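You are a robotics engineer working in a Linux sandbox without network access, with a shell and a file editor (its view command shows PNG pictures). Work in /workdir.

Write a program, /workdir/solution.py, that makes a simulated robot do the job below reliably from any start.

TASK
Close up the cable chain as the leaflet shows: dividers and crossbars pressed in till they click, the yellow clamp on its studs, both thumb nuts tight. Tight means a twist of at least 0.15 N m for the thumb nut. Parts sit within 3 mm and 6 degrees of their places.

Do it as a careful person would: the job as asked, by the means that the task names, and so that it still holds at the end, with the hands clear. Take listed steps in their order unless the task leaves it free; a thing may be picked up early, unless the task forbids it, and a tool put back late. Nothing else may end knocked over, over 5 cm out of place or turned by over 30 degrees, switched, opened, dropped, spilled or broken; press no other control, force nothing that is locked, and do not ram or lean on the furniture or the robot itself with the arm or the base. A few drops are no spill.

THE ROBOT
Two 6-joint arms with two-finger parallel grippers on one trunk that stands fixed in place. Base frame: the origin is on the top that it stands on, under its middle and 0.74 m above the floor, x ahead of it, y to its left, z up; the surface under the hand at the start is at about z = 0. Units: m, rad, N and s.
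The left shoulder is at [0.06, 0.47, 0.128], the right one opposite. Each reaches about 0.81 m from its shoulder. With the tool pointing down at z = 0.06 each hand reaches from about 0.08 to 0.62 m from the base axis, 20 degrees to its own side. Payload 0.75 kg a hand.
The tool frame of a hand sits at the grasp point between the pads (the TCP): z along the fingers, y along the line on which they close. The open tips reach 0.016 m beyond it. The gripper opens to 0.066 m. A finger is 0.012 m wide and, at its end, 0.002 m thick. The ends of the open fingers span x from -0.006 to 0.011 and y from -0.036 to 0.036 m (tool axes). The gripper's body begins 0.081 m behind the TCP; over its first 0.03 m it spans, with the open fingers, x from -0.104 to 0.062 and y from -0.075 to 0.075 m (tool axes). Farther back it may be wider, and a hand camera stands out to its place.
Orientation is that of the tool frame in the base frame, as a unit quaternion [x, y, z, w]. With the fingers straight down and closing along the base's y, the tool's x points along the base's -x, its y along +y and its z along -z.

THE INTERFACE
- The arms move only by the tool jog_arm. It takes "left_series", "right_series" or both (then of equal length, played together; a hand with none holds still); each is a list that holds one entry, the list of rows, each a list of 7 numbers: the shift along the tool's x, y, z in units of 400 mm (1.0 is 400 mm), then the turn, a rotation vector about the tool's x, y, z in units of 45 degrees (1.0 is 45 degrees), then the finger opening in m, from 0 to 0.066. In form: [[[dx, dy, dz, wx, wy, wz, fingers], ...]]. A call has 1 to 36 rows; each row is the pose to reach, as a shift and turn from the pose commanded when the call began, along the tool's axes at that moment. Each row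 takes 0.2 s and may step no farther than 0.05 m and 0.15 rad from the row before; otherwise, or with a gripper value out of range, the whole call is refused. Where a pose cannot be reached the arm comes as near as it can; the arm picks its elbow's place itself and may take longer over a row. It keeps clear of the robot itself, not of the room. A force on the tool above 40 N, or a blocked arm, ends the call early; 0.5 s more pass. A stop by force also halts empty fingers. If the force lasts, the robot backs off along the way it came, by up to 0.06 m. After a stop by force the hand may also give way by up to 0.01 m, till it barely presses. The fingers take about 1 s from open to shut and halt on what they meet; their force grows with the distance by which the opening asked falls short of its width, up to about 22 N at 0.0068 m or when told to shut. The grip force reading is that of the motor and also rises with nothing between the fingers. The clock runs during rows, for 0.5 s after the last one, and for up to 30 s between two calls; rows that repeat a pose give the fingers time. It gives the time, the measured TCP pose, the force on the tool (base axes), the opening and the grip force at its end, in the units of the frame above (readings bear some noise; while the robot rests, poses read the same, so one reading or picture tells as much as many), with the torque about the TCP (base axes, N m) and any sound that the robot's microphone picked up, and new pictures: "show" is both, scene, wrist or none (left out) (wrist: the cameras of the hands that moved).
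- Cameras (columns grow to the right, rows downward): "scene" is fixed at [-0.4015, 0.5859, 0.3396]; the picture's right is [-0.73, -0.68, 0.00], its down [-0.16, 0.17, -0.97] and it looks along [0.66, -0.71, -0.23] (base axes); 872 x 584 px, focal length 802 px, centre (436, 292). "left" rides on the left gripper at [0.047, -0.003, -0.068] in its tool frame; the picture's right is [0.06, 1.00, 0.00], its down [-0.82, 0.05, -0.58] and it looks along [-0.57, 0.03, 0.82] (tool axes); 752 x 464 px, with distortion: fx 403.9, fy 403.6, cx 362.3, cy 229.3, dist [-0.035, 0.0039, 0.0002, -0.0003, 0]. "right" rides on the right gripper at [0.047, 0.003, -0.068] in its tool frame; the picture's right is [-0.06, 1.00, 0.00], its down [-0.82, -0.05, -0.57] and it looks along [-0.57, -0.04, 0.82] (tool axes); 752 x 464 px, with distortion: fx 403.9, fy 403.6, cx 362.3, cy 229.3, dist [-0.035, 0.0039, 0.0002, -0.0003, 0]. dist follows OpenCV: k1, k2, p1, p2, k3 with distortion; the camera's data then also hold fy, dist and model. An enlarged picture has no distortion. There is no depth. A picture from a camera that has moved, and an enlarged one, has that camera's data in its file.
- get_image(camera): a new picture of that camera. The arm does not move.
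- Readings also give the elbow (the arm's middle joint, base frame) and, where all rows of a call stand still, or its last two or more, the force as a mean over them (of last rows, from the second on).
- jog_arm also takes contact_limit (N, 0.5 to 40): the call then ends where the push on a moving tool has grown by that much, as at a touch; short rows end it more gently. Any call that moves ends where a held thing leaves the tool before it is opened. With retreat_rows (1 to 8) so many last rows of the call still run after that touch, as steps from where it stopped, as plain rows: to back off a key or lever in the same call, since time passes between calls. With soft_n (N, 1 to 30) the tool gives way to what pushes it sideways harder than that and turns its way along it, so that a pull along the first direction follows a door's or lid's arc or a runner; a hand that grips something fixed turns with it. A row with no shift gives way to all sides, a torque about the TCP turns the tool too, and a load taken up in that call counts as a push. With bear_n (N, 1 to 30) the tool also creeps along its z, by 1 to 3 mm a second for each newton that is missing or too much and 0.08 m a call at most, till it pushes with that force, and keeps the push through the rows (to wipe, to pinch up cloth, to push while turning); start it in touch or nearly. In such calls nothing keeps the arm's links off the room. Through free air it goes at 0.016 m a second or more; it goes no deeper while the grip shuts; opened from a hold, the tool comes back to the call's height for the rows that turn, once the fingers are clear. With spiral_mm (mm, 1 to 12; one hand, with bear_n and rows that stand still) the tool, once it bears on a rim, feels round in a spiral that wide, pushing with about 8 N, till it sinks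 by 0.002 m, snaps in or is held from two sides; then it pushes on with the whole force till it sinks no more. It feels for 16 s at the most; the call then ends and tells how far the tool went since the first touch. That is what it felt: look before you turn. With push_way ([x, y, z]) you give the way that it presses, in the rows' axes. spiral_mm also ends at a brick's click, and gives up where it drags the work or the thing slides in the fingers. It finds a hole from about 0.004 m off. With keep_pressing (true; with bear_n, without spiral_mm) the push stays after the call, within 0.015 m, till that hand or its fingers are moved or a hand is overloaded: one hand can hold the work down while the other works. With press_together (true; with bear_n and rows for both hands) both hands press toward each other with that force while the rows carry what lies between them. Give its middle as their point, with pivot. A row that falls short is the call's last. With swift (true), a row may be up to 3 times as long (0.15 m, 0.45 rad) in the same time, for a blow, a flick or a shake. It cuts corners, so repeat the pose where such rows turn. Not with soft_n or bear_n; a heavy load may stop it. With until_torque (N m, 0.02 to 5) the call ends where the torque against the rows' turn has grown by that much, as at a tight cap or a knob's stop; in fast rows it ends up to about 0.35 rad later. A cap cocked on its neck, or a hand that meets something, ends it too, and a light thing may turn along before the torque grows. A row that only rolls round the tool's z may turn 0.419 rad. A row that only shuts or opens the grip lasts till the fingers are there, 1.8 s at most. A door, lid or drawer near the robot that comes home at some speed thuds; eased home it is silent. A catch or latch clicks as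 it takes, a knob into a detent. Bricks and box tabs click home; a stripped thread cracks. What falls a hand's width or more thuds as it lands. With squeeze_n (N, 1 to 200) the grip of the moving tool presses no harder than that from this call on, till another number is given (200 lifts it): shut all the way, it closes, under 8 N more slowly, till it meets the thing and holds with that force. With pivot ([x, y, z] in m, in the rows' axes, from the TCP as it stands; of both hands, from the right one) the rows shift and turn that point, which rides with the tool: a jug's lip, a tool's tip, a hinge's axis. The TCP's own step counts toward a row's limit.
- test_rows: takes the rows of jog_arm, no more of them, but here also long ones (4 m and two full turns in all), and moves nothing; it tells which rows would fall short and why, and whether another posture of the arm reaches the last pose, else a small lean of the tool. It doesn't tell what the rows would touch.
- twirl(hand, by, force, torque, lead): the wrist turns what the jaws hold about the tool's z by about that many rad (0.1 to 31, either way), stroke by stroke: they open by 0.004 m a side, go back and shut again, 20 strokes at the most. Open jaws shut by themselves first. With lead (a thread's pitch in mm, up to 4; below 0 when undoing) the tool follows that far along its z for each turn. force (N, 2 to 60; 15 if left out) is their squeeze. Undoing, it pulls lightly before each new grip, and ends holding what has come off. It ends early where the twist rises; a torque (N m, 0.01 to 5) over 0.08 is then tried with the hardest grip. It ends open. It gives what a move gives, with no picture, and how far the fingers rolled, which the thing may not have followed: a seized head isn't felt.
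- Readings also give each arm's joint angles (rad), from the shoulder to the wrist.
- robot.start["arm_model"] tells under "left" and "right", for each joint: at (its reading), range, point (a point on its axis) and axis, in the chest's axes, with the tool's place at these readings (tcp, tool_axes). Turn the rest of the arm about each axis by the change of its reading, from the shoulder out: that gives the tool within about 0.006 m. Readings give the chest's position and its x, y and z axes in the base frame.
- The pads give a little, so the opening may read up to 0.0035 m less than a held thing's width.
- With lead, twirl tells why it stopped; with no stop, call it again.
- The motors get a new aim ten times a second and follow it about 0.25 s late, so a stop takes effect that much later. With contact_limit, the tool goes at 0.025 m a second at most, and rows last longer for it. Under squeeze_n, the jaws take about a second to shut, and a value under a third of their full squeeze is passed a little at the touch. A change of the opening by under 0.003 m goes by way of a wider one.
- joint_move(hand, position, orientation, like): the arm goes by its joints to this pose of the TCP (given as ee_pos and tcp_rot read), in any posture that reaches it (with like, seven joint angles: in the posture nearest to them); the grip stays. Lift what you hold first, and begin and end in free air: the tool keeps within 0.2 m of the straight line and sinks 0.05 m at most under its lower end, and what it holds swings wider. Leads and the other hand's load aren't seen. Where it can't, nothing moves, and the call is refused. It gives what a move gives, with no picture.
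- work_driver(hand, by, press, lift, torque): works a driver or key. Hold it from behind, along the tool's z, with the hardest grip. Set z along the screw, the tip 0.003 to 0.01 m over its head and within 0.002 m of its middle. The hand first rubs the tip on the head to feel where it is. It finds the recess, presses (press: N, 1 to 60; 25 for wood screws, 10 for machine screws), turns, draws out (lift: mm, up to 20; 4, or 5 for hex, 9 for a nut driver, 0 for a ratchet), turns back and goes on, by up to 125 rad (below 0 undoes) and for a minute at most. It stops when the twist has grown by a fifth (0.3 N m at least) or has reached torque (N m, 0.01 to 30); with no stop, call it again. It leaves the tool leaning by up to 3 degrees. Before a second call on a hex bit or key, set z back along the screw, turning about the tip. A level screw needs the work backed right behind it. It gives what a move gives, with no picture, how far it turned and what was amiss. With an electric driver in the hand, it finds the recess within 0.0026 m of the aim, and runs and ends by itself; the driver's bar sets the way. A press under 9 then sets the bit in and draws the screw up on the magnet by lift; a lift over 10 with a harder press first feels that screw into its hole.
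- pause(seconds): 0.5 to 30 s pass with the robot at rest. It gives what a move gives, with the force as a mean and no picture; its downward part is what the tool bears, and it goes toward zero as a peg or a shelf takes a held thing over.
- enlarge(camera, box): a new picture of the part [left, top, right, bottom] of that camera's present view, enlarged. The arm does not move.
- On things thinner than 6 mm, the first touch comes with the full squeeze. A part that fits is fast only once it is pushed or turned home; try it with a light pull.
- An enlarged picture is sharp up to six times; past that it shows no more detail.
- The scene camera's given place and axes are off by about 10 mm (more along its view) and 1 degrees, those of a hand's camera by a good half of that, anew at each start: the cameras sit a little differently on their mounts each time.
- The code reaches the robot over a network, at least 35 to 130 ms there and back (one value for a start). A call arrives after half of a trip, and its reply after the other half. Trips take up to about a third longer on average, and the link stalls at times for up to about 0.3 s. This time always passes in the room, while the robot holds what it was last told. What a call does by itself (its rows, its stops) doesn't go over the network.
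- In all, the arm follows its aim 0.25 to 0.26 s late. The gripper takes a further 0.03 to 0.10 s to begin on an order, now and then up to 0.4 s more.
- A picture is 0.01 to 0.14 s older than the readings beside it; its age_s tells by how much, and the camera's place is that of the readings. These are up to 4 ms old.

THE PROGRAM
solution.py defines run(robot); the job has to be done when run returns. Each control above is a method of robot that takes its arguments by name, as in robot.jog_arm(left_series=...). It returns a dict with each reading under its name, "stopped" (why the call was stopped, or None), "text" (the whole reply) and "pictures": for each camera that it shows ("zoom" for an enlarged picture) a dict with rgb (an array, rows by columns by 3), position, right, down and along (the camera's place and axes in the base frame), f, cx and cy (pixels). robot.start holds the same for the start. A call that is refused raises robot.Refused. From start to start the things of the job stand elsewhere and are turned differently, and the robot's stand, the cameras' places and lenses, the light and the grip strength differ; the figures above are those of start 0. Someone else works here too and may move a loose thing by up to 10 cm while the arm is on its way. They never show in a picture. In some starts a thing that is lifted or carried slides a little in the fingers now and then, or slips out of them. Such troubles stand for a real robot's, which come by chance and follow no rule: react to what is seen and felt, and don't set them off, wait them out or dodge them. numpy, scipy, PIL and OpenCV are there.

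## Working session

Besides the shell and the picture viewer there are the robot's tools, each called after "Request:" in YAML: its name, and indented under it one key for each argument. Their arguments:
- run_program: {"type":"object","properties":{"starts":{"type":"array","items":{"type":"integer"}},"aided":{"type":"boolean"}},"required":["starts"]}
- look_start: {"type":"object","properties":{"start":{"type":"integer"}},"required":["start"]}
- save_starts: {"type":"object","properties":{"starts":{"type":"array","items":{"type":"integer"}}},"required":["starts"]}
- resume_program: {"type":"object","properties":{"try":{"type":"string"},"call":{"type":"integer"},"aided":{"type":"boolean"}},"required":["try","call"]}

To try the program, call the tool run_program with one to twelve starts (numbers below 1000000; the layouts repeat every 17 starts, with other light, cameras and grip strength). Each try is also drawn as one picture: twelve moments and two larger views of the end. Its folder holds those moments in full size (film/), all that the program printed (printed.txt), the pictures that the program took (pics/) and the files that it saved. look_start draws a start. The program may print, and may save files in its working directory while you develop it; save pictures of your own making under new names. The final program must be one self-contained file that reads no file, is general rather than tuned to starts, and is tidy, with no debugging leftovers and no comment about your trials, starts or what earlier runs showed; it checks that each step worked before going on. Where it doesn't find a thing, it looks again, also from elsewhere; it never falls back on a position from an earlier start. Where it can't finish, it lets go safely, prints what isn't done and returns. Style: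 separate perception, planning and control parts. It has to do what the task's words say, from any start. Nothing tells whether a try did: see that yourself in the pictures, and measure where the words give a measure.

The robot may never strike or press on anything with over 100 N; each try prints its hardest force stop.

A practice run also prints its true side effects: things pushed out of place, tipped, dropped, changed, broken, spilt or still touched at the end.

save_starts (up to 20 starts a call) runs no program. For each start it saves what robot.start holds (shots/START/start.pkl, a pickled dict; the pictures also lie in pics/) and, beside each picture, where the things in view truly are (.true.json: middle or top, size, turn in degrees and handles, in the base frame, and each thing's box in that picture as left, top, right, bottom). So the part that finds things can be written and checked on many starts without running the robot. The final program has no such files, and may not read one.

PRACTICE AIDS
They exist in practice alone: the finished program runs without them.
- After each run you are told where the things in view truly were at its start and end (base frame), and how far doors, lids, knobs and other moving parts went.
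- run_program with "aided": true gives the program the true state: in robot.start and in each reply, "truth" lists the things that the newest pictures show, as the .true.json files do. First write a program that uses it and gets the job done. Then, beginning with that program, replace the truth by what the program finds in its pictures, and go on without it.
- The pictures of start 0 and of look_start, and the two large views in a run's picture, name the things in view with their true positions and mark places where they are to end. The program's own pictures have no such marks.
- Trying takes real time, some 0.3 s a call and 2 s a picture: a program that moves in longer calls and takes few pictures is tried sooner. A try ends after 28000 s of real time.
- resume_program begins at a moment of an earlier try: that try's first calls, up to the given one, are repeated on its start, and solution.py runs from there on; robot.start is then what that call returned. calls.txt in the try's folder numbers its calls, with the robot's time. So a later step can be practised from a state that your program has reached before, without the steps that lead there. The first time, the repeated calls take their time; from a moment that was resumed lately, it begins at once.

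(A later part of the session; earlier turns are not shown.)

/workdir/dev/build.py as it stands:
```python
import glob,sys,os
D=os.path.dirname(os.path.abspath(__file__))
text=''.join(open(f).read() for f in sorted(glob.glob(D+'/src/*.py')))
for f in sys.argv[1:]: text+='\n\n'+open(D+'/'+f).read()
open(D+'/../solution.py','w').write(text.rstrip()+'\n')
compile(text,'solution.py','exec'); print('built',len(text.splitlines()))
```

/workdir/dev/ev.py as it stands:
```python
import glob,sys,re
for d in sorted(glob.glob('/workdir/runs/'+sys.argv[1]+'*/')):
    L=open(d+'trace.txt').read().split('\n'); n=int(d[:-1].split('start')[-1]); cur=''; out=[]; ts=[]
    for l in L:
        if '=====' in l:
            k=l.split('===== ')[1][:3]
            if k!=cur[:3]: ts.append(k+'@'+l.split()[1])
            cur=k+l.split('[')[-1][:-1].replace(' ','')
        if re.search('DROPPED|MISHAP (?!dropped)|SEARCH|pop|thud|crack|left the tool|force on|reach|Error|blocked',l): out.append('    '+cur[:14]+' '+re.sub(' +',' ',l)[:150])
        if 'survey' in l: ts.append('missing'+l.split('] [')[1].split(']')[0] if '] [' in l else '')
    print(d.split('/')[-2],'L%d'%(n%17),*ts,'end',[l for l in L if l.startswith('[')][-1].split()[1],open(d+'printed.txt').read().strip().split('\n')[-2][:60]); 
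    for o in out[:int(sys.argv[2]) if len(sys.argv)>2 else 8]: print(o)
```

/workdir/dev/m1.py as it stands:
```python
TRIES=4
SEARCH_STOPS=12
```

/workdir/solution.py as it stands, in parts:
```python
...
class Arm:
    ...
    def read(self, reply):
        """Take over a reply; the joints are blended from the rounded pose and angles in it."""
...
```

```bash
cd /workdir/dev && cat src/i_skill.py src/j_job.py
```

```text
# ======================================================================================
# Control: what one arm can do
# ======================================================================================

NUDGES = np.array([(0, 0), (0, 0), (0.9, 0), (-0.9, 0), (0, 0.9), (0, -0.9)]) * MM
SLIPS = [np.eye(4), shift(x=0.005), shift(x=-0.005), shift(z=0.005), turn(y=10), turn(y=-10)]
GRIP_SLACK = np.r_[2.5 * MM, 0.8 * MM, 2 * MM, np.radians([1.0, 3.0, 1.0])]
PRESS_FORCES = (6, 10, 14, 18, 22, 27)
TIGHT, TIGHT_ENOUGH = 0.30, 0.22
THREAD_PITCH = 1 * MM
LOWEST_TIPS = 0.042    # turning any lower, the fingers would meet the chain's end bracket


class Worker:
    """An arm with its camera. `load` is the part that it holds, `grip` that part's pose in the hand."""

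    def __init__(self, arm, bench, planner):
        self.arm, self.eye, self.bench, self.planner = arm, Eye(arm), bench, planner
        self.load, self.grip = None, np.eye(4)

    def travel(self, hand):
        self.arm.move(*self.planner.route(self.arm, hand))

    def rise(self, height, step=0.03):
        self.arm.move(self.planner.drawn_in(self.arm, shift(z=height) @ self.arm.hand), step=step)

    def look(self):
        """A new view, which also refreshes the calibration where it shows the station."""
        view = self.eye.shoot()
        self.bench.sight(view, [(self.load.kind.model, view.hand @ self.grip)] if self.load else [])
        return view

    def feels(self, width):
        """Whether the shut fingers have something of about this width between them."""
        return max(width - 4 * MM, 1.2 * MM) < self.arm.gap < width + 2 * MM

    @property
    def holds_load(self):
        return self.load is not None and self.feels(self.load.kind.width(self.grip))

    def look_at(self, part, hand, opening):
        """See where a part is from above the pose at which the hand is to meet it."""
        self.arm.opening = opening
        back = 0.025 + 0.08 * max(0.0, -hand[2, 0])
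        self.travel(self.planner.viewpoint(self.arm, shift(z=0.07) @ hand, back))
        self.bench.find_again(self.look(), part, (24, 12, 5, 3))

    def approach(self, plan):
        """Go and look at a part. Tells whether it lies as the plan took it to."""
        part, before = plan.part, plan.part.placed
        part.failed_holds.append(plan.grasp)
        self.look_at(part, plan.grasp, plan.width + 2 * plan.margin)
        part.failed_holds.pop()
        return part.kind.alike(before, part.placed, 6 * MM, 8)

    def pick(self, plan):
        """Take a part that the hand has approached."""
        arm, part, kind = self.arm, plan.part, plan.part.kind
        span = overlap(part, plan.grasp)
        part.failed_holds.append(plan.grasp)
        arm.move(shift(z=span + 0.012) @ plan.grasp, step=0.03)
        self.bench.find_again(self.look(), part, (14, 6, 3))
        if plan.margin < 4 * MM:
            arm.move(shift(z=span + 4 * MM) @ plan.grasp, step=0.03)
            tips = shift(*FINGERTIP)
            arm.aim(tips, shift(z=span) @ plan.grasp @ tips, 0.012)
            arm.sink((arm.hand - plan.grasp)[2, 3], 2)
        else:
            arm.move(shift(z=1 * MM) @ plan.grasp, step=0.015)
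        if (arm.hand - plan.grasp)[2, 3] > 2 * MM:
            arm.sink((arm.hand - plan.grasp)[2, 3])
        arm.relax(0.5)
        if apart(arm.hand, plan.grasp)[0] > 6 * MM:
            raise Mishap(f'the fingers do not get around the {kind.name}')
        sideways, _, deep, _, pitch, _ = twist_of(
            inverse(arm.hand) @ part.placed @ plan.turned @ inverse(plan.grip))
        arm.grip(0.0)
        if not self.feels(plan.width):
            raise Mishap(f'missed the {kind.name}')
        self.bench.loose.remove(part)
        self.load, self.grip = part, pose((sideways, 0, deep), (0, pitch, 0)) @ plan.grip
        part.failed_holds, part.stuck = [], False
        self.bench.failed_lifts.append(part.placed[:3, 3])
        self.rise(0.02, step=0.012)
        if not self.holds_load:
            raise Mishap(f'the {kind.name} slipped out')
        self.bench.failed_lifts.pop()

    def check_grip(self):
        """Measure in a new view how the load lies in the fingers."""
        kind, view = self.load.kind, self.look()
        if not self.holds_load:
            raise Mishap(f'lost the {kind.name}')
        slack = np.kron(np.eye(2), np.abs(self.grip[:3, :3].T)) @ GRIP_SLACK
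        slack[5] = kind.slack[5] if kind is NUTS else slack[5]
        tips = inverse(self.grip) @ shift(*FINGERTIP)
        fit = self.bench.fit(view, Part(kind, view.hand @ self.grip),
                             [tips @ slip @ inverse(tips) for slip in SLIPS], (36, 18, 8, 3), slack,
                             least=0.42)
        if fit is None:
            raise Mishap(f'cannot see the {kind.name} in the fingers')
        self.grip = inverse(view.hand) @ fit.placed

    def height_over(self, goal):
        return (self.arm.hand @ self.grip - goal)[2, 3]

    def holding_at(self, goal, height):
        """The hand's pose that holds the load at a height over a goal."""
        return shift(z=height) @ goal @ inverse(self.grip)

    def insert(self, goal):
        """Bring the load over its seat and lower it until it has gone in."""
        arm, kind = self.arm, self.load.kind
        foot = shift(z=kind.model.low[2])
        self.travel(self.holding_at(goal, kind.touch + 0.025))
        self.check_grip()
        for nudge in NUDGES:
            arm.move(self.holding_at(goal, kind.touch + 5 * MM), step=0.03)
            self.check_grip()
            if self.height_over(goal) < kind.touch + 1 * MM:
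                self.rise(kind.touch + 4 * MM - self.height_over(goal))
            arm.aim(self.grip @ foot, shift(*nudge, kind.touch) @ goal @ foot, kind.radius)
            arm.sink(self.height_over(goal) - kind.touch + 3 * MM)
            arm.sink(np.clip(self.height_over(goal) - kind.engaged + 2 * MM, 0, 3 * MM), 3)
            if self.height_over(goal) < kind.engaged:
                return
        raise Mishap(f'the {kind.name} does not go in')

    def withdraw(self, part):
        """Lift the fingers clear of a part."""
        self.rise(max(part.top + 8 * MM - self.arm.fingertips[2], 0.01), step=0.012)

    def release(self):
        """Let go of the load, which is a loose part from then on, and return it."""
        part, self.load = self.load, None
        part.placed = self.arm.hand @ self.grip
        self.bench.loose.append(part)
        self.arm.relax(0.75)
        self.arm.grip(self.planner.release_opening(self.arm.hand, part, part.kind.width(self.grip)))
        self.withdraw(part)
        return part

    def lay_down(self, goal):
        """Put the load on the rack."""
        if self.load.kind is DIVIDERS and tilt(goal) < 1:
            self.insert(goal)
        else:
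            self.travel(self.holding_at(goal, 0.02))
            self.check_grip()
            self.arm.move(self.holding_at(goal, 3 * MM), step=0.02)
        self.arm.sink(self.height_over(goal), 1)
        self.release()

    def press(self):
        """Press down ever harder until something clicks."""
        for force in PRESS_FORCES:
            if not self.arm.ear.has_clicked:
                self.arm.sink(1 * MM, force)

    def touch(self, hand):
        """Bring the shut fingertips down to a pose, where they meet something."""
        arm, over = self.arm, shift(z=8 * MM) @ hand
        arm.opening = 0.0
        if apart(arm.hand, over)[0] < 0.06 and arm.fingertips[2] > carry(over, FINGERTIP)[2]:
            arm.move(over, step=0.02)
        else:
            self.travel(over)
        arm.grip(0.0)
        tips = shift(*FINGERTIP)
        arm.aim(tips, hand @ tips, 0.005, tolerance=1.2 * MM)
        arm.sink((arm.hand - hand)[2, 3])

    def press_on(self, hand, part):
        """Press on a part with the shut fingertips at a pose."""
        self.touch(hand)
        if part.kind in CLICKING:
            self.press()
        else:
            self.arm.sink(1 * MM, 4)
        self.withdraw(part)

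    def drag(self, hand, way, part):
        """Slide a part some way with the shut fingertips on its top."""
        self.touch(hand)
        self.arm.sink(1 * MM, 2)
        self.arm.slide(way, 3)
        part.placed = way @ part.placed
        self.withdraw(part)

    def inspect(self, part):
        """Step back from a part just worked on, and see where it is."""
        arm = self.arm
        raised = shift(z=max(WALL_TOP * MM + 0.02 - arm.fingertips[2], 0.005)) @ arm.hand
        back = 0.035 if part.kind is CROSSBARS and arm.gap < MM else 0.006
        arm.opening = max(arm.opening, 0.04)
        arm.move(self.planner.drawn_in(arm, raised),
                 self.planner.viewpoint(arm, shift(z=0.008) @ raised, back), step=0.025)
        self.bench.find_again(self.look(), part, (16, 6, 3))

    def centre(self, start, height):
        """Bring the open fingers back around a nut at a height where they have strayed."""
        arm, tips = self.arm, shift(z=FINGERTIP[2])
        height = max(height + 1.5 * MM, LOWEST_TIPS + 2.5 * MM)
        hand = shift(z=height - (start @ tips)[2, 3]) @ start
        for _ in range(3):
            miss = (arm.hand @ tips - hand @ tips)[:3, 3]
            if np.linalg.norm(miss[:2]) < 2 * MM and LOWEST_TIPS - height < miss[2] < 2.5 * MM:
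                return
            if miss[2] < 2 * MM:
                arm.move(shift(z=3.5 * MM) @ hand, step=0.02)
            arm.aim(tips, hand @ tips, 0.003, tolerance=0.7 * MM)
            arm.sink((arm.hand - hand)[2, 3])

    def tighten(self):
        """Turn on in small steps while the twist grows. Tells whether the nut is tight."""
        arm, twists = self.arm, []
        while len(twists) < 9 and max(twists, default=0) < TIGHT:
            arm.must_play([arm.command + 0.08 * WRIST_ROLL] * 4)
            twists.append(arm.twist)
        return max(twists) > TIGHT_ENOUGH

    def screw(self, nut, start, stroke):
        """Run a nut down its stud stroke by stroke, from the hand's pose `start`, and tighten it."""
        arm, wide = self.arm, NUTS.spans[0] + 2 * RELEASE_MARGINS[0]
        arm.opening = wide
        self.travel(shift(z=0.03) @ start)
        self.bench.find_again(self.look(), nut, (16, 6, 3))
        arm.move(shift(z=8 * MM) @ start, step=0.02)
        turned, stiff = 0.0, False
        while turned < 70:
            self.centre(start, nut.placed[2, 3] - THREAD_PITCH * turned / (2 * np.pi))
            first = arm.joints[5]
            arm.grip(0.0)
            if not self.feels(NUTS.spans[0]):
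                raise Mishap('the nut is not between the fingers')
            tight = stiff and self.tighten()
            stiff = not stiff and not arm.roll(stroke, pace=0.3, until_torque=0.15)
            if tight:
                arm.relax()
            arm.grip(wide)
            if tight:
                return self.withdraw(nut)
            turned += max(arm.joints[5] - first, 1.0)
            if not arm.roll(first - arm.joints[5]):
                raise Mishap('the fingers catch on something beside the nut')
        raise Mishap('the nut does not get tight')


# ======================================================================================
# The job
# ======================================================================================

# Fingertip places (mm), headings and leans of the left hand in the base frame, mirrored for the
# right one: where it looks at the bench from, and where it waits.
OUTLOOKS = [(330, 270, 250, 90, 20), (380, 330, 250, -20, 15), (170, 100, 230, 0, 20),
            (310, 340, 250, -90, 20), (220, 230, 250, -135, 20), (340, 130, 190, -180, 15)]
PARKING = (300, 420, 220, -45, 0)
SEARCH_GRID = [(x * MM, y * MM, 0.0) for x in (90, 230, 370, 510) for y in range(-520, 521, 130)]
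BEHIND_CHAIN = np.array([0.085, -0.08, 0.0])
SEARCH_STOPS = 80
TRIES = 8


def attempt(step, *arguments):
    """Do a step. Gives what went wrong, or None; a ValueError is a sum that had no solution."""
    try:
        step(*arguments)
    except (Mishap, ValueError) as mishap:
        print(mishap)
        return mishap
    return None


class Job:
    """Surveys the bench and then fills the seats in the leaflet's order."""

    def __init__(self, robot):
        start = robot.start
        self.calibration = Calibration({
            side: Kinematics(start['arm_model'][side], start['chest position']) for side in SIDES})
        self.bench, self.ear = Bench(self.calibration), Ear()
        self.arms = [Arm(robot, side, self.calibration, self.ear) for side in SIDES]
        self.planner = Planner(self.bench, self.arms)
        self.workers = {arm: Worker(arm, self.bench, self.planner) for arm in self.arms}
        self.busy = None
        self.open_seats = {kind: list(seats) for kind, seats in SEATS.items()}

    def mirrored(self, arm, x, y, z, yaw, lean):
        side = 1 if arm.side == 'left' else -1
        return inverse(self.calibration.station) @ downward(x * MM, side * y * MM, z * MM, side * yaw, lean)

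    def park(self):
        if self.busy:
            self.busy.travel(self.mirrored(self.busy.arm, *PARKING))
            self.busy = None

    def use(self, arm):
        """The arm's worker, once the other arm is out of the way."""
        if self.busy is not self.workers[arm]:
            self.park()
            self.busy = self.workers[arm]
        return self.busy

    def tour(self, arm):
        """Look around with one hand until its camera and the station are known."""
        eye, views = self.workers[arm].eye, []
        for offset in ((0, 0, 0, 0, 0), (-30, -30, -20, 15, -10), (-50, 20, 10, -20, -5)):
            for outlook in OUTLOOKS:
                arm.move(self.mirrored(arm, *np.add(outlook, offset)))
                views.append(eye.shoot())
            arm.move(self.mirrored(arm, *PARKING))
            if eye.find_mount(views[-6::3]) and self.bench.find_station(views[-6:]):
                return views
        raise Mishap('the cable chain was not found')

    def survey(self):
        left, right = self.arms
        left.anchor()
        right.anchor()
        right.move(self.mirrored(right, *PARKING))
        views = self.tour(left) + self.tour(right)
        self.bench.find_leaflet(views)
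        for kind in SEATS:
            self.bench.discover(views, kind)

    def search(self, kind, stops):
        """Look for a missing part from place to place, beginning where it was lost."""
        near = self.bench.last_lost.get(kind, BEHIND_CHAIN) * (1, 1, 0)
        grid = sorted(carry(inverse(self.calibration.station), SEARCH_GRID),
                      key=lambda point: np.linalg.norm(point - near))
        missing = self.bench.missing(kind)
        self.bench.unsought.discard(kind)
        for point, yaw in list(itertools.product([near, *grid], (180, 45)))[:stops]:
            if lookout := self.planner.lookout(point, yaw):
                worker = self.use(lookout[0])
                worker.arm.opening = WIDE_OPEN
                worker.travel(lookout[1])
                self.bench.discover([worker.look()], kind, anyhow=True)
                if self.bench.missing(kind) < missing:
                    return

    def take_stock(self, kind):
        """Look for a part that has just gone missing, and everywhere if no other one is left."""
        if self.bench.missing(kind) > 0 and not self.bench.movable(kind):
            self.search(kind, SEARCH_STOPS)
        elif self.bench.missing(kind) > 0 and kind in self.bench.unsought:
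            self.search(kind, 4)
        if not self.bench.movable(kind):
            raise Impasse(f'a {kind.name} ' + ('is held fast' if self.bench.of(kind) else 'was not found'))

    def free(self, part):
        """Drag a part that the fingers cannot get around into the open."""
        for _ in range(2):
            arm, hand, way = self.planner.freeing(part)
            worker, before = self.use(arm), part.placed
            worker.look_at(part, hand, 0.04)
            if part.kind.alike(before, part.placed, 3 * MM, 8):
                worker.drag(hand, way, part)
                return worker.inspect(part)

    def fetch(self, parts, plan_for):
        """Take up one of the parts, planning anew as long as it is not where it was seen."""
        for _ in range(6):
            plan = plan_for(parts)
            if plan is None:
                self.free(parts[0])
            elif (worker := self.use(plan.arm)).approach(plan):
                worker.pick(plan)
                return worker, plan
        raise Mishap(f'the {parts[0].kind.name} cannot be taken')

    def candidates(self, kind):
        """The loose parts to choose from: one that lies in the chain has to be taken first."""
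        parts = self.bench.movable(kind)
        return [part for part in parts if kind in CLICKING and abs(part.placed[0, 3]) < 0.06
                and -0.25 < part.placed[1, 3] < 0.2] or parts

    def deliver(self, kind, seat):
        """Bring a part into the mouth of a seat, by way of the rack if need be."""
        for part in self.planner.in_the_way(kind, seat):
            worker, plan = self.fetch([part], self.planner.set_aside)
            worker.lay_down(plan.goal)
        for _ in range(5):
            worker, plan = self.fetch(self.candidates(kind),
                                      lambda parts: self.planner.delivery(parts, seat))
            if plan.final:
                worker.insert(plan.goal)
                if kind is DIVIDERS:
                    worker.press()
                part = worker.release()
                if kind is CLAMPS:
                    part.placed = seat
                if kind is not NUTS and not self.ear.has_clicked:
                    worker.inspect(part)
                return part
            worker.lay_down(plan.goal)
        raise Mishap(f'the {kind.name} cannot be brought to its place')

    @staticmethod
    def in_mouth(part, seat):
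        """Whether a part needs nothing more than to be pressed or screwed home."""
        lowered = shift(z=-np.clip((part.placed - seat)[2, 3], 0, part.kind.engaged)) @ part.placed
        return not part.stuck and part.kind.alike(lowered, seat, 3 * MM, 8)

    def is_home(self, part, seat):
        if part.kind in CLICKING:
            return self.ear.has_clicked
        return part.kind.alike(part.placed, seat, 2.5 * MM, 4)

    def press_at(self, part, seat, along=0.0):
        """Press once on a part in its seat, some share of the way from its middle to an end."""
        kind = part.kind
        point = carry(seat, (0, along * kind.radius * (kind is not DIVIDERS), kind.model.high[2]))
        point[2] += max(0.0, (part.placed - seat)[2, 3])
        yaw = heading(seat) + kind.holds[0][3]
        arm, hand = self.planner.touching(point, (yaw, yaw + 180), part) or (None, None)
        if arm:
            self.use(arm).press_on(hand, part)
        return arm

    def press_home(self, part, seat):
        """Press on a part in the mouth of its seat, in the middle and then toward its ends."""
        kind = part.kind
        for along in (0.0, 0.7, -0.7):
            if self.is_home(part, seat):
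                return
            if not self.in_mouth(part, seat):
                raise Mishap(f'the {kind.name} is not in its place')
            if self.press_at(part, seat, along) and not self.ear.has_clicked:
                self.busy.inspect(part)
        if not self.is_home(part, seat):
            part.stuck = True
            raise Mishap(f'the {kind.name} does not go home')

    def screw_home(self, nut, seat):
        arm, start, stroke = self.planner.strokes(seat[:3, 3] + (0, 0, 4 * MM))
        worker = self.use(arm)
        worker.screw(nut, start, stroke)
        nut.placed = seat
        worker.inspect(nut)
        if not self.is_home(nut, seat):
            raise Mishap('the nut is not down on the clamp')

    def fit_part(self, kind, seat):
        """Put one part in its seat and make it fast."""
        self.take_stock(kind)
        begun = [part for part in self.bench.of(kind) if self.in_mouth(part, seat)]
        part = begun[0] if begun else self.deliver(kind, seat)
        (self.screw_home if kind is NUTS else self.press_home)(part, seat)
        part.placed = seat
        self.bench.loose.remove(part)
        self.bench.fitted.append(part)

    def recover(self):
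        """After a mishap: put down what is still held, open the fingers and lift the hand."""
        worker = self.busy
        if worker is None:
            return
        arm, part = worker.arm, worker.load
        if worker.holds_load:
            try:
                _, goal = self.planner.putting(arm, worker.grip, part.kind, self.planner.spots(part.kind))
                if goal is not None:
                    return worker.lay_down(goal)
            except Mishap as mishap:
                print(mishap)
        if worker.load:
            self.bench.lose(part, arm.fingertips)
            worker.load = None
        arm.anchor()
        arm.grip(min(max(arm.opening, arm.gap + 2 * RELEASE_MARGINS[-1]), WIDE_OPEN))
        arm.unwind()
        if arm.fingertips[2] < TRAVEL_HEIGHT - 5 * MM:
            worker.rise(TRAVEL_HEIGHT - arm.fingertips[2])

    def persist(self, step, *arguments):
        """Do a step, trying again after mishaps. Tells whether that succeeded."""
        self.ear.await_click()
        for _ in range(TRIES):
            mishap = attempt(step, *arguments)
            if mishap is None or isinstance(mishap, Impasse):
                return mishap is None
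            attempt(self.recover)
        return False

    def has_popped(self):
        """Whether fewer parts were heard to snap in and stay than have been fitted."""
        return self.ear.snapped_in < sum(part.kind in CLICKING for part in self.bench.fitted)

    def work(self):
        self.survey()
        for kind, seats in self.open_seats.items():
            seats[:] = [seat for seat in seats if not self.persist(self.fit_part, kind, seat)]
            for part in self.bench.fitted:
                if part.kind is kind and kind in CLICKING and self.has_popped():
                    self.persist(self.press_at, part, part.placed)
            if seats:
                break

    def report(self):
        undone = [f'{len(seats)} {kind.name}(s)' for kind, seats in self.open_seats.items() if seats]
        undone += ['a part that popped out again'] * self.has_popped()
        print('Not fitted: ' + ', '.join(undone) + '.' if undone else 'The cable chain is closed up.')


def run(robot):
    job = Job(robot)
    attempt(job.work)
    job.persist(job.park)
    job.report()
```

```bash
cd /workdir/dev && cat t48.py && cat ap.sh tc.sh && python3 build.py spy.py m1.py && (nohup python3 t48.py 038_start197 > /tmp/t48.txt 2>&1 &) ; ls ../runs | tail -20
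```

```text
from rp import *
import time
rng=np.random.default_rng(0); n=0; t=time.time()
for name in sys.argv[1:]:
    R=Run(name)
    for p in rng.choice(np.arange(14,len(R.snaps)),8,replace=False):
        w,v=R.view(int(p)); B=R.job.bench
        if w.load: continue
        B.sight(v)
        for kind in KINDS:
            before=list(B.loose); B.last_lost[kind]=np.zeros(3); B.discover([v],kind,anyhow=True); n+=1
            for q in B.loose[len(before):]: print(name,p,kind.name,q.placed[:3,3]*1000,'tilt %.0f'%tilt(q.placed))
            B.loose=before
print(n,'calls %.1fs each'%((time.time()-t)/n))
#!/bin/bash
for f in /workdir/runs/$1*/trace.txt; do echo $f | cut -d/ -f4; grep -E "DROPPED|MISHAP|approach.*(False|cost [1-9][0-9]|cost [5-9]\.)|  inspect_" $f | grep -v "MISHAP dropped" | tr -s ' ' | cut -c1-130; done
#!/bin/bash
awk -F'[][ ]' -v a=$2 -v b=$3 '$2>=a && $2<=b' /workdir/runs/$1/trace.txt | grep -v "${4:-sight}" | tr -s ' ' | cut -c1-150
built 2370
036_start16
037_start173
037_start178
037_start179
037_start186
038_start190
038_start195
038_start196
038_start197
039_start204
039_start208
040_start204
041_start204
042_start204
043_start204
044_start209
044_start210
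045_start211
045_start212
045_start213
```

Request:
run_program:
  starts: [221,214,215,216]

```text
start 221: the program ran to its end; ended at 893 s after 549 calls; force stops 0; side effects: none; picture: runs/046_start221/film.png
truly, at the start (base frame, m): hose clamp middle [0.254, -0.441, 0.009], turned -126.0 degrees; hose divider middle [0.205, 0.085, 0.026], turned 0.0 degrees; hose divider middle [0.205, 0.041, 0.026], turned 0.0 degrees; hose divider middle [0.205, -0.003, 0.026], turned 0.0 degrees; hose divider middle [0.205, -0.047, 0.026], turned 0.0 degrees; hose divider middle [0.205, -0.091, 0.026], turned 0.0 degrees; hose divider middle [0.205, -0.135, 0.026], turned 0.0 degrees; crossbar middle [0.136, 0.229, 0.004], turned 34.0 degrees; crossbar middle [0.216, 0.307, 0.012], turned 2.0 degrees; crossbar middle [0.26, 0.23, 0.009], turned -2.0 degrees; crossbar middle [0.352, 0.308, 0.012], turned -1.0 degrees; crossbar middle [0.43, 0.242, 0.009], turned 2.0 degrees; thumb nut middle [0.453, -0.04, 0.008], turned 101.0 degrees; thumb nut middle [0.411, -0.265, 0.009], turned -167.0 degrees; cable chain leaflet middle [0.596, -0.009, 0.133], turned -87.0 degrees
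truly, at the end (base frame, m): hose clamp middle [0.355, -0.24, 0.025], turned -90.0 degrees; hose divider middle [0.372, 0.065, 0.023], turned -90.0 degrees; hose divider middle [0.338, 0.065, 0.023], turned 90.0 degrees; hose divider middle [0.338, -0.175, 0.023], turned -89.0 degrees; hose divider middle [0.372, -0.055, 0.023], turned 90.0 degrees; hose divider middle [0.338, -0.055, 0.023], turned 90.0 degrees; hose divider middle [0.372, -0.175, 0.023], turned -90.0 degrees; crossbar middle [0.355, 0.065, 0.05], turned 90.0 degrees; crossbar middle [0.355, 0.005, 0.05], turned -90.0 degrees; crossbar middle [0.355, -0.175, 0.05], turned 90.0 degrees; crossbar middle [0.355, -0.055, 0.05], turned 90.0 degrees; crossbar middle [0.355, -0.115, 0.05], turned -90.0 degrees; thumb nut middle [0.297, -0.24, 0.042], turned -36.0 degrees; thumb nut middle [0.411, -0.265, 0.009], turned -167.0 degrees
right arm stopped in row 4 (right hand): the held thing left the tool; the commanded pose is now the measured one
right arm stopped in row 4 (right hand): the held thing left the tool; the commanded pose is now the measured one
missed the thumb nut
right arm stopped in row 4 (right hand): the held thing left the tool; the commanded pose is now the measured one
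a thumb nut is held fast
Not fitted: 1 thumb nut(s).
calls 549 pics 93 cpu 277

start 214: the program ran to its end; ended at 853 s after 580 calls; force stops 0; side effects: none; picture: runs/046_start214/film.png
truly, at the start (base frame, m): hose clamp middle [0.215, -0.337, 0.009], turned -164.0 degrees; hose divider middle [0.155, 0.035, 0.026], turned 0.0 degrees; hose divider middle [0.155, -0.009, 0.026], turned 0.0 degrees; hose divider middle [0.155, -0.053, 0.026], turned 0.0 degrees; hose divider middle [0.155, -0.097, 0.026], turned 0.0 degrees; hose divider middle [0.155, -0.141, 0.026], turned 0.0 degrees; hose divider middle [0.155, -0.185, 0.026], turned 0.0 degrees; crossbar middle [0.198, 0.258, 0.012], turned 0.0 degrees; crossbar middle [0.257, 0.254, 0.012], turned 2.0 degrees; crossbar middle [0.301, 0.256, 0.012], turned -4.0 degrees; crossbar middle [0.48, 0.222, 0.004], turned -4.0 degrees; thumb nut middle [0.38, -0.091, 0.008], turned -8.0 degrees; thumb nut middle [0.335, -0.385, 0.008], turned -176.0 degrees; cable chain leaflet middle [0.541, -0.068, 0.133], turned -91.0 degrees
truly, at the end (base frame, m): hose clamp middle [0.305, -0.29, 0.025], turned -91.0 degrees; hose divider middle [0.322, 0.015, 0.023], turned -90.0 degrees; hose divider middle [0.288, 0.015, 0.023], turned 90.0 degrees; hose divider middle [0.288, -0.225, 0.023], turned -90.0 degrees; hose divider middle [0.322, -0.105, 0.023], turned 90.0 degrees; hose divider middle [0.288, -0.105, 0.023], turned 90.0 degrees; hose divider middle [0.322, -0.225, 0.023], turned -90.0 degrees; crossbar middle [0.305, 0.015, 0.05], turned 90.0 degrees; crossbar middle [0.305, -0.225, 0.05], turned 90.0 degrees; crossbar middle [0.305, -0.165, 0.05], turned -90.0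 degrees; crossbar middle [0.305, -0.105, 0.05], turned -90.0 degrees; crossbar middle [0.305, -0.045, 0.05], turned 90.0 degrees; thumb nut middle [0.363, -0.29, 0.042], turned -99.0 degrees; thumb nut middle [0.247, -0.29, 0.042], turned 80.0 degrees
The cable chain is closed up.
calls 580 pics 96 cpu 81

start 215: the program ran to its end; ended at 738 s after 519 calls; force stops 0; side effects: none; picture: runs/046_start215/film.png
truly, at the start (base frame, m): hose clamp middle [0.483, -0.406, 0.009], turned 159.0 degrees; hose divider middle [0.255, 0.085, 0.026], turned 0.0 degrees; hose divider middle [0.255, 0.041, 0.026], turned 0.0 degrees; hose divider middle [0.255, -0.003, 0.026], turned 0.0 degrees; hose divider middle [0.255, -0.047, 0.026], turned 0.0 degrees; crossbar middle [0.152, 0.291, 0.004], turned -37.0 degrees; crossbar middle [0.298, 0.308, 0.012], turned 0.0 degrees; crossbar middle [0.36, 0.308, 0.012], turned 1.0 degrees; crossbar middle [0.402, 0.308, 0.012], turned -1.0 degrees; crossbar middle [0.55, 0.314, 0.004], turned 7.0 degrees; thumb nut middle [0.331, -0.325, 0.008], turned -158.0 degrees; thumb nut middle [0.33, -0.406, 0.008], turned 131.0 degrees; cable chain leaflet middle [0.635, -0.051, 0.133], turned -88.0 degrees
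truly, at the end (base frame, m): hose clamp middle [0.405, -0.24, 0.025], turned 90.0 degrees; hose divider middle [0.422, 0.065, 0.023], turned -90.0 degrees; hose divider middle [0.388, -0.175, 0.023], turned -90.0 degrees; hose divider middle [0.422, -0.055, 0.023], turned 90.0 degrees; hose divider middle [0.388, -0.055, 0.023], turned -90.0 degrees; hose divider middle [0.422, -0.175, 0.023], turned -89.0 degrees; crossbar middle [0.405, 0.065, 0.05], turned -90.0 degrees; crossbar middle [0.405, -0.175, 0.05], turned 90.0 degrees; crossbar middle [0.405, -0.115, 0.05], turned -90.0 degrees; crossbar middle [0.405, -0.055, 0.05], turned 90.0 degrees; crossbar middle [0.405, 0.005, 0.05], turned 90.0 degrees; thumb nut middle [0.347, -0.24, 0.042], turned -96.0 degrees; thumb nut middle [0.463, -0.24, 0.042], turned 50.0 degrees
The cable chain is closed up.
calls 519 pics 86 cpu 67

start 216: the program ran to its end; ended at 849 s after 604 calls; force stops 0; side effects: none; picture: runs/046_start216/film.png
truly, at the start (base frame, m): hose clamp middle [0.219, -0.393, 0.009], turned 39.0 degrees; hose divider middle [0.155, 0.135, 0.026], turned 0.0 degrees; hose divider middle [0.155, 0.091, 0.026], turned 0.0 degrees; hose divider middle [0.155, 0.047, 0.026], turned 0.0 degrees; hose divider middle [0.155, 0.003, 0.026], turned 0.0 degrees; hose divider middle [0.155, -0.041, 0.026], turned 0.0 degrees; hose divider middle [0.155, -0.085, 0.026], turned 0.0 degrees; crossbar middle [0.042, 0.255, 0.004], turned 2.0 degrees; crossbar middle [0.183, 0.353, 0.012], turned -2.0 degrees; crossbar middle [0.25, 0.355, 0.012], turned 0.0 degrees; crossbar middle [0.302, 0.358, 0.012], turned -1.0 degrees; crossbar middle [0.474, 0.324, 0.004],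 turned -11.0 degrees; thumb nut middle [0.44, -0.408, 0.008], turned -75.0 degrees; thumb nut middle [0.071, -0.046, 0.008], turned 128.0 degrees; cable chain leaflet middle [0.507, -0.11, 0.133], turned -95.0 degrees
truly, at the end (base frame, m): hose clamp middle [0.305, -0.19, 0.025], turned 90.0 degrees; hose divider middle [0.322, 0.115, 0.023], turned -91.0 degrees; hose divider middle [0.288, 0.115, 0.023], turned 90.0 degrees; hose divider middle [0.322, -0.005, 0.023], turned 90.0 degrees; hose divider middle [0.288, -0.005, 0.023], turned -90.0 degrees; crossbar middle [0.305, 0.055, 0.05], turned 90.0 degrees; crossbar middle [0.305, 0.115, 0.05], turned -90.0 degrees; crossbar middle [0.305, -0.005, 0.05], turned -90.0 degrees; crossbar middle [0.305, -0.125, 0.05], turned 90.0 degrees; crossbar middle [0.305, -0.065, 0.05], turned 90.0 degrees; thumb nut middle [0.247, -0.19, 0.042], turned 113.0 degrees; thumb nut middle [0.363, -0.19, 0.042], turned 30.0 degrees; cable chain leaflet middle [0.507, -0.11, 0.133], turned -95.0 degrees
The cable chain is closed up.
calls 604 pics 86 cpu 65
```

```bash
cat /tmp/t48.txt; cd /workdir/dev; python3 ev.py 046 8 2>&1 | tail -30; ./ap.sh 046; ls ../runs/046_start221 ../runs/046_start221/pics | head -30
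```

```text
12 calls 0.4s each
046_start214 L10 missing0, 0, 0, 0 div@63s cro@235s cla@560s thu@592s end 853s The cable chain is closed up.
046_start215 L11 missing0, 0, 0, 0 div@63s cro@242s cla@472s thu@496s end 738s The cable chain is closed up.
046_start216 L12 missing0, 0, 0, 0 div@62s cro@232s cla@490s thu@520s end 849s The cable chain is closed up.
046_start221 L0 missing0, 0, 0, 0 div@63s cro@236s cla@501s thu@568s end 893s Not fitted: 1 thumb nut(s).
    cla0.-215.25. [367 541s p72] ! stopped in row 4 (right hand): the held thing left the tool; the commanded pose is now the None
    cla0.-215.25. [368 541s p72] MISHAP right arm stopped in row 4 (right hand): the held thing left the tool; the commanded pose is now the measured one
    thu-58.-215.42 [394 568s p77] SEARCH thumb nut [ 57.1 -241.9 30.1]
    thu58.-215.42. [505 774s p87] ! stopped in row 4 (right hand): the held thing left the tool; the commanded pose is now the None
    thu58.-215.42. [506 775s p87] MISHAP right arm stopped in row 4 (right hand): the held thing left the tool; the commanded pose is now the measured one
    thu58.-215.42. [510 779s p87] SEARCH thumb nut [ 56.5 -242.5 30.9]
    thu58.-215.42. [523 825s p90] MISHAP missed the thumb nut
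    thu58.-215.42. [541 874s p92] ! stopped in row 4 (right hand): the held thing left the tool; the commanded pose is now the None
046_start214
[161 244s p37] approach left cost 4.0 margin 6 final False part [-106.9 332.8 11.6] yaw -90>0 lean 0
[207 309s p45] approach left cost 3.9 margin 6 final False part [-52.8 326.2 12.1] yaw -88>0 lean 0
[254 381s p53] approach left cost 3.8 margin 6 final False part [ -9. 328.7 12.4] yaw -93>0 lean 0
046_start215
[173 252s p38] approach left cost 4.0 margin 6 final False part [-103.7 332.9 10.9] yaw -90>0 lean 0
[215 313s p46] approach left cost 3.9 margin 6 final False part [-45.5 333.3 8.7] yaw -89>0 lean 0
046_start216
[160 241s p36] approach left cost 4.0 margin 6 final False part [ -3.3 332.8 11.6] yaw -91>0 lean 0
046_start221
[161 246s p37] approach left cost 3.9 margin 6 final False part [-95.4 255.7 7.1] yaw -93>0 lean 0
[218 323s p46] approach left cost 3.9 margin 6 final False part [ 75.4 266.8 8.3] yaw -89>0 lean 0
[355 526s p70] approach right cost 8.1 margin 1 final False part [ 56.4 -240.2 7.5] yaw 130>-15 lean -20
[368 541s p72] MISHAP right arm stopped in row 4 (right hand): the held thing left the tool; the commanded pose is now the measure
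[492 730s p85] approach right cost 10.2 margin 1 final True part [ 56. -240. 7.] yaw 130>105 lean -30
[506 775s p87] MISHAP right arm stopped in row 4 (right hand): the held thing left the tool; the commanded pose is now the measure
[512 783s p88] approach right cost 9.3 margin 1 final True part [ 56.1 -240.1 7. ] yaw 127>105 lean -20
[523 825s p90] MISHAP missed the thumb nut
[527 829s p90] approach right cost 9.6 margin 1 final True part [ 56. -240.3 9. ] yaw 133>105 lean -30
[542 875s p92] MISHAP right arm stopped in row 4 (right hand): the held thing left the tool; the commanded pose is now the measure
[548 883s p93] MISHAP a thumb nut is held fast
../runs/046_start221:
calls.txt
film
film.png
log.pkl
pics
printed.txt
snaps.pkl
solution.py
trace.txt

../runs/046_start221/pics:
000_left.json
000_left.png
000_right.json
000_right.png
000_scene.json
000_scene.png
006_left.json
006_left.png
008_left.json
008_left.png
011_left.json
011_left.png
013_left.json
013_left.png
016_left.json
016_left.png
018_left.json
018_left.png
```

View /workdir/runs/046_start221/film.png

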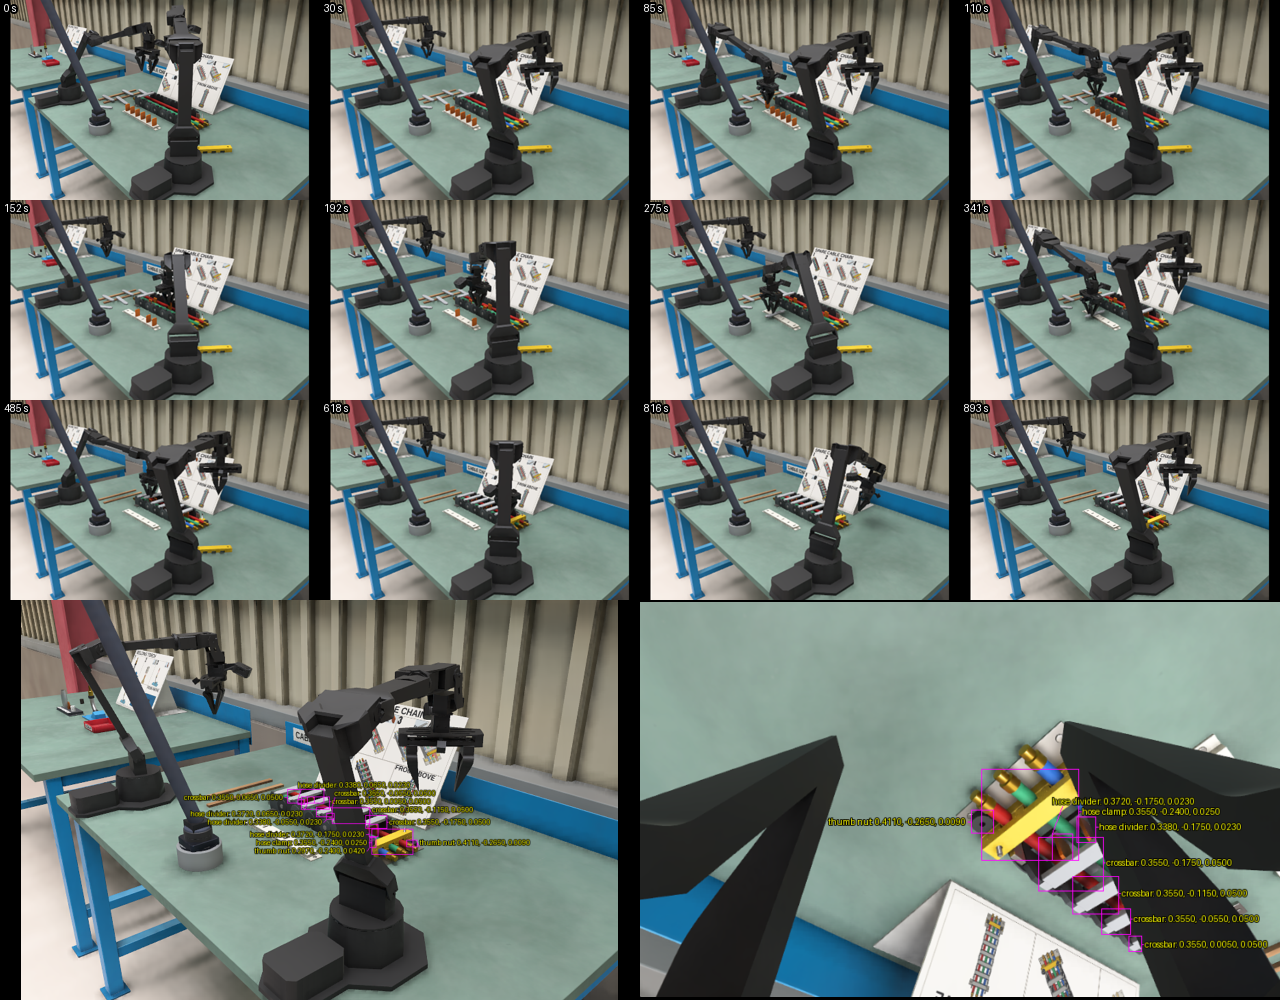

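```bash
cd /workdir/dev; ls ../runs/046_start221/pics | grep png | tail -14; python3 - <<'E'
import cv2,glob,numpy as np
fs=sorted(glob.glob('/workdir/runs/046_start221/pics/*.png'))[-9:]
ims=[cv2.resize(cv2.imread(f),(564,348)) for f in fs]
cv2.imwrite('/tmp/m.png',np.vstack([np.hstack(ims[i:i+3]) for i in (0,3,6)]))
E
```

```text
442_right.png
450_right.png
452_right.png
459_right.png
472_right.png
539_right.png
542_right.png
544_right.png
560_right.png
563_right.png
565_right.png
579_right.png
581_right.png
598_right.png
```

View /tmp/m.png

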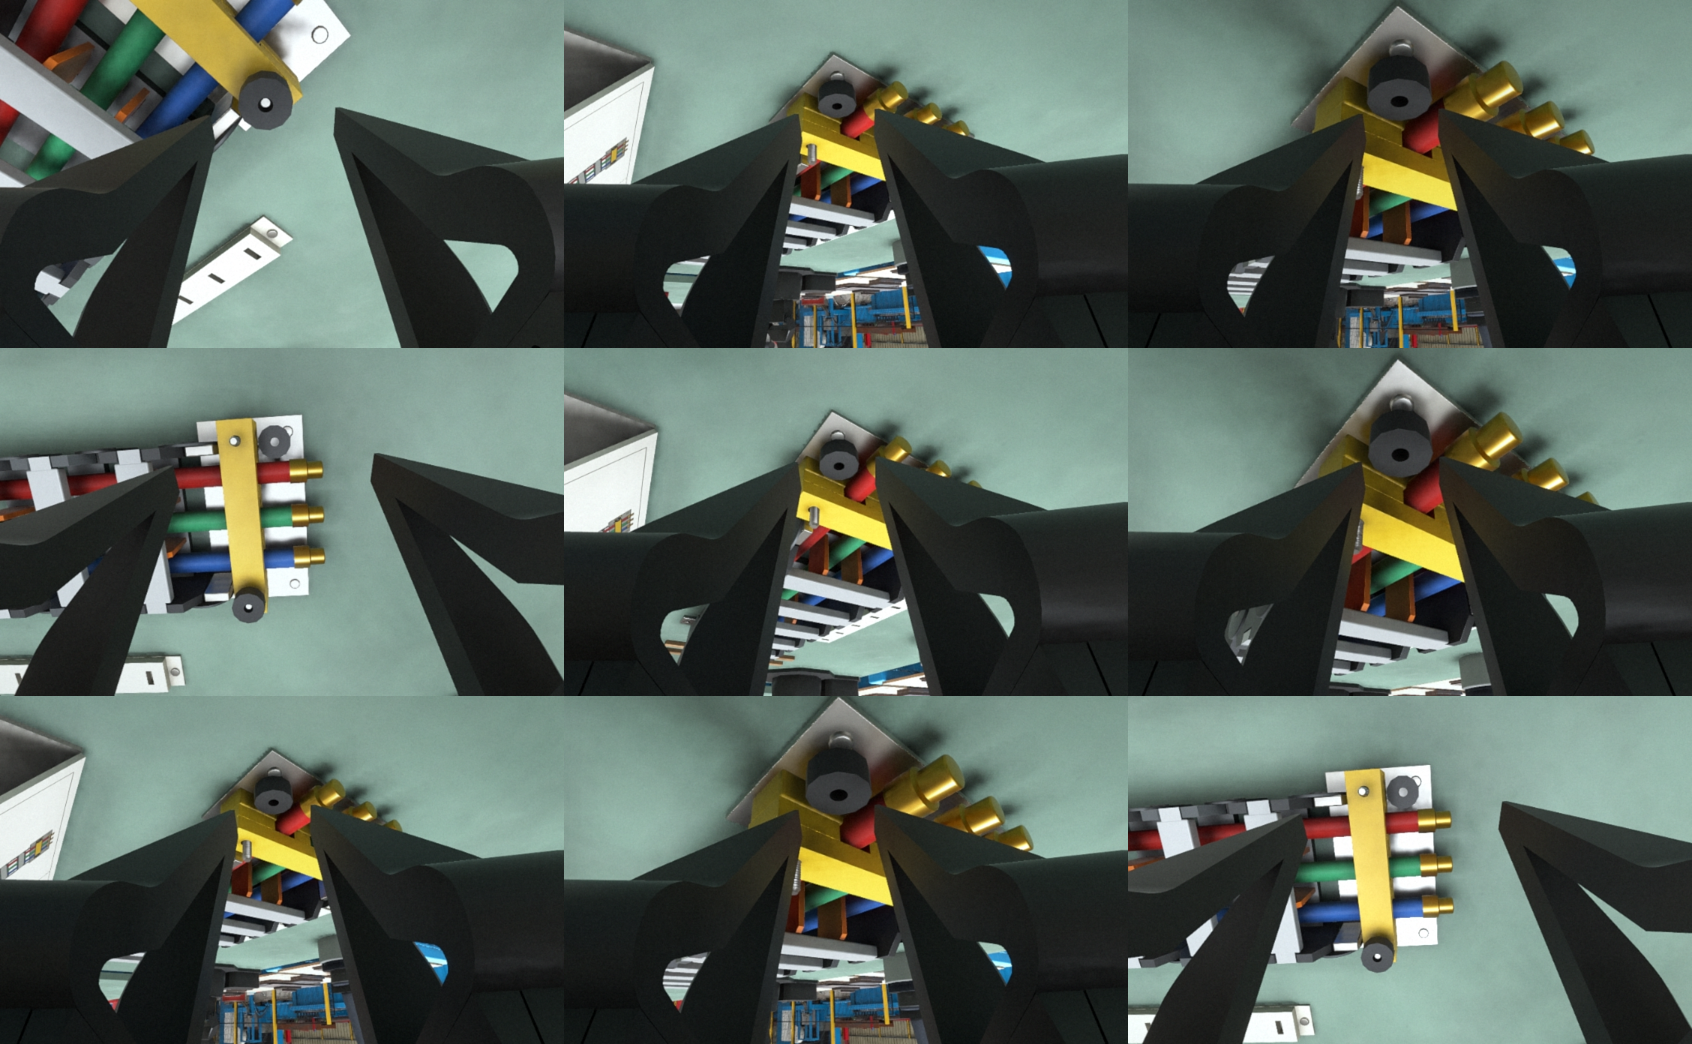

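```bash
cd /workdir/dev; cat ed.py; awk 'length>100 {print FILENAME":"FNR": "length}' src/*.py | wc -l; awk 'length>100 {print FILENAME":"FNR": "$0}' src/*.py; python3 build.py; python3 - <<'E'
import ast,re,collections
src=open('/workdir/solution.py').read()
t=ast.parse(src)
names=set()
for n in ast.walk(t):
    if isinstance(n,(ast.FunctionDef,ast.ClassDef)): names.add(n.name)
    if isinstance(n,ast.Name) and isinstance(n.ctx,ast.Store): names.add(n.id)
    if isinstance(n,ast.Attribute) and isinstance(n.ctx,ast.Store): names.add(n.attr)
    if isinstance(n,ast.arg): names.add(n.arg)
for n in sorted(names):
    if len(re.findall(r'\b'+n+r'\b',src))<2: print('unused',n)
E
python3 -m pyflakes ../solution.py 2>&1 | head
```

```text
def sub(f,*pairs):
    f='/workdir/dev/src/'+f; s=open(f).read()
    for a,b in zip(pairs[::2],pairs[1::2]):
        assert s.count(a)==1,(f,a,s.count(a)); s=s.replace(a,b)
    open(f,'w').write(s)
34
src/e_arm.py:249:         """Whether the robot would refuse a pose, or one a little beyond, to keep clear of itself."""
src/e_arm.py:305:         """Go through free air in straight lines, with the lead that each joint's friction asks for."""
src/e_arm.py:364:             chosen = max(TRIM_JOINTS, key=lambda k: TRIM_JOINTS[k] * abs(np.linalg.det(rates[:, k])))
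src/e_arm.py:385:         goal = self.calibration.joints(self.side, self.calibration.station @ way @ self.hand, self.joints)
src/e_arm.py:391:         """Turn the hand about its own axis, by `pace` rad a row. Tells whether it went all the way."""
src/f_find.py:209:         mask = cv2.morphologyEx(self.unexplained(tone).astype(np.uint8), cv2.MORPH_OPEN, np.ones((3, 3)))
src/f_find.py:222:                                    CHART.shape[1::-1], flags=cv2.INTER_LINEAR | cv2.WARP_INVERSE_MAP)
src/g_bench.py:47:             *((s * 3, 0, z, 0, s * lean) for z, lean in ((7, 50), (3, 90), (-4, 130)) for s in (1, -1))],
src/g_bench.py:82: STRAYS = [np.eye(4), shift(x=0.006), shift(x=-0.006), shift(y=0.006), shift(y=-0.006), shift(z=0.008)]
src/g_bench.py:145:         return view.fit(STATION, np.eye(4), slack, self.known()[1:] + others, start, reaches=reaches)
src/g_bench.py:230:             if (sighted := self._sighted(DIVIDERS, placed, views)) and sighted[0].support > 0.75 * lost:
src/g_bench.py:254:         """Fits, with their view, of parts that lie in any way at all behind patches of their tone."""
src/g_bench.py:266:                     placed = shift(*nearer * max(0.0, -self._room(kind.model, placed) - MM)) @ placed
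src/g_bench.py:267:                 fit = self.fit(view, Part(kind, placed), reaches=(14, 7, 3), slack=FALLEN_SLACK, least=0.7)
src/g_bench.py:281:         sightings = [sighting for rest, pattern in kind.rests if pattern and (anyhow or tilt(rest) < 1)
src/g_bench.py:287:             if self._is_new(kind, fit.placed, view) and (fit.support > 0.68 or tilt(fit.placed) < 30):
src/h_plan.py:27:     return np.vstack([fingers, box('unknown', (-28, 22), (-side, side), (-80, -41)).surface(12 * MM),
src/h_plan.py:119:                 if cost + narrowness < option[0] and (margin < 4 * MM or overlap(part, hand) > 4.5 * MM):
src/h_plan.py:138:                 cost += self.crowding(hand, kind.width(grip) + 2 * RELEASE_MARGINS[-1], parts, 2 * MM)
src/h_plan.py:198:         others = [part for other in SEATS if other is not kind for part in self.bench.movable(other)]
src/h_plan.py:216:         """For dragging a hemmed-in part into the open: the arm, its pose on the part, and the way."""
src/h_plan.py:234:             postures = [(joints, hand) for hand in hands if (joints := arm.posture(hand)) is not None]
src/h_plan.py:236:             for free, run in itertools.groupby(postures, lambda pair: pair[0][2] > 0.25 and clearance(
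src/h_plan.py:242:                     options.append((1 / stroke + max(0.0, 0.6 - run[0][0][2]), arm, run[spare][1], stroke))
src/h_plan.py:271:         return [(model, placed) for model, placed in self.bench.known() if model in (ROBOT, LEAFLET)]
src/h_plan.py:285:         ends = [self.drawn_in(arm, shift(z=max(0.0, TRAVEL_HEIGHT - carry(hand, FINGERTIP)[2])) @ hand)
src/h_plan.py:304:                 if not np.allclose(hand, before, atol=MM) and not np.allclose(hand, goal, atol=MM)] + [goal]
src/i_skill.py:17:     """An arm with its camera. `load` is the part that it holds, `grip` that part's pose in the hand."""
src/i_skill.py:225:         """Run a nut down its stud stroke by stroke, from the hand's pose `start`, and tighten it."""
src/j_job.py:44:         return inverse(self.calibration.station) @ downward(x * MM, side * y * MM, z * MM, side * yaw, lean)
src/j_job.py:103:             raise Impasse(f'a {kind.name} ' + ('is held fast' if self.bench.of(kind) else 'was not found'))
src/j_job.py:216:                 _, goal = self.planner.putting(arm, worker.grip, part.kind, self.planner.spots(part.kind))
src/j_job.py:255:         undone = [f'{len(seats)} {kind.name}(s)' for kind, seats in self.open_seats.items() if seats]
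src/j_job.py:257:         print('Not fitted: ' + ', '.join(undone) + '.' if undone else 'The cable chain is closed up.')
built 2274
unused STUD_TOP
python3.13: No module named pyflakes
```

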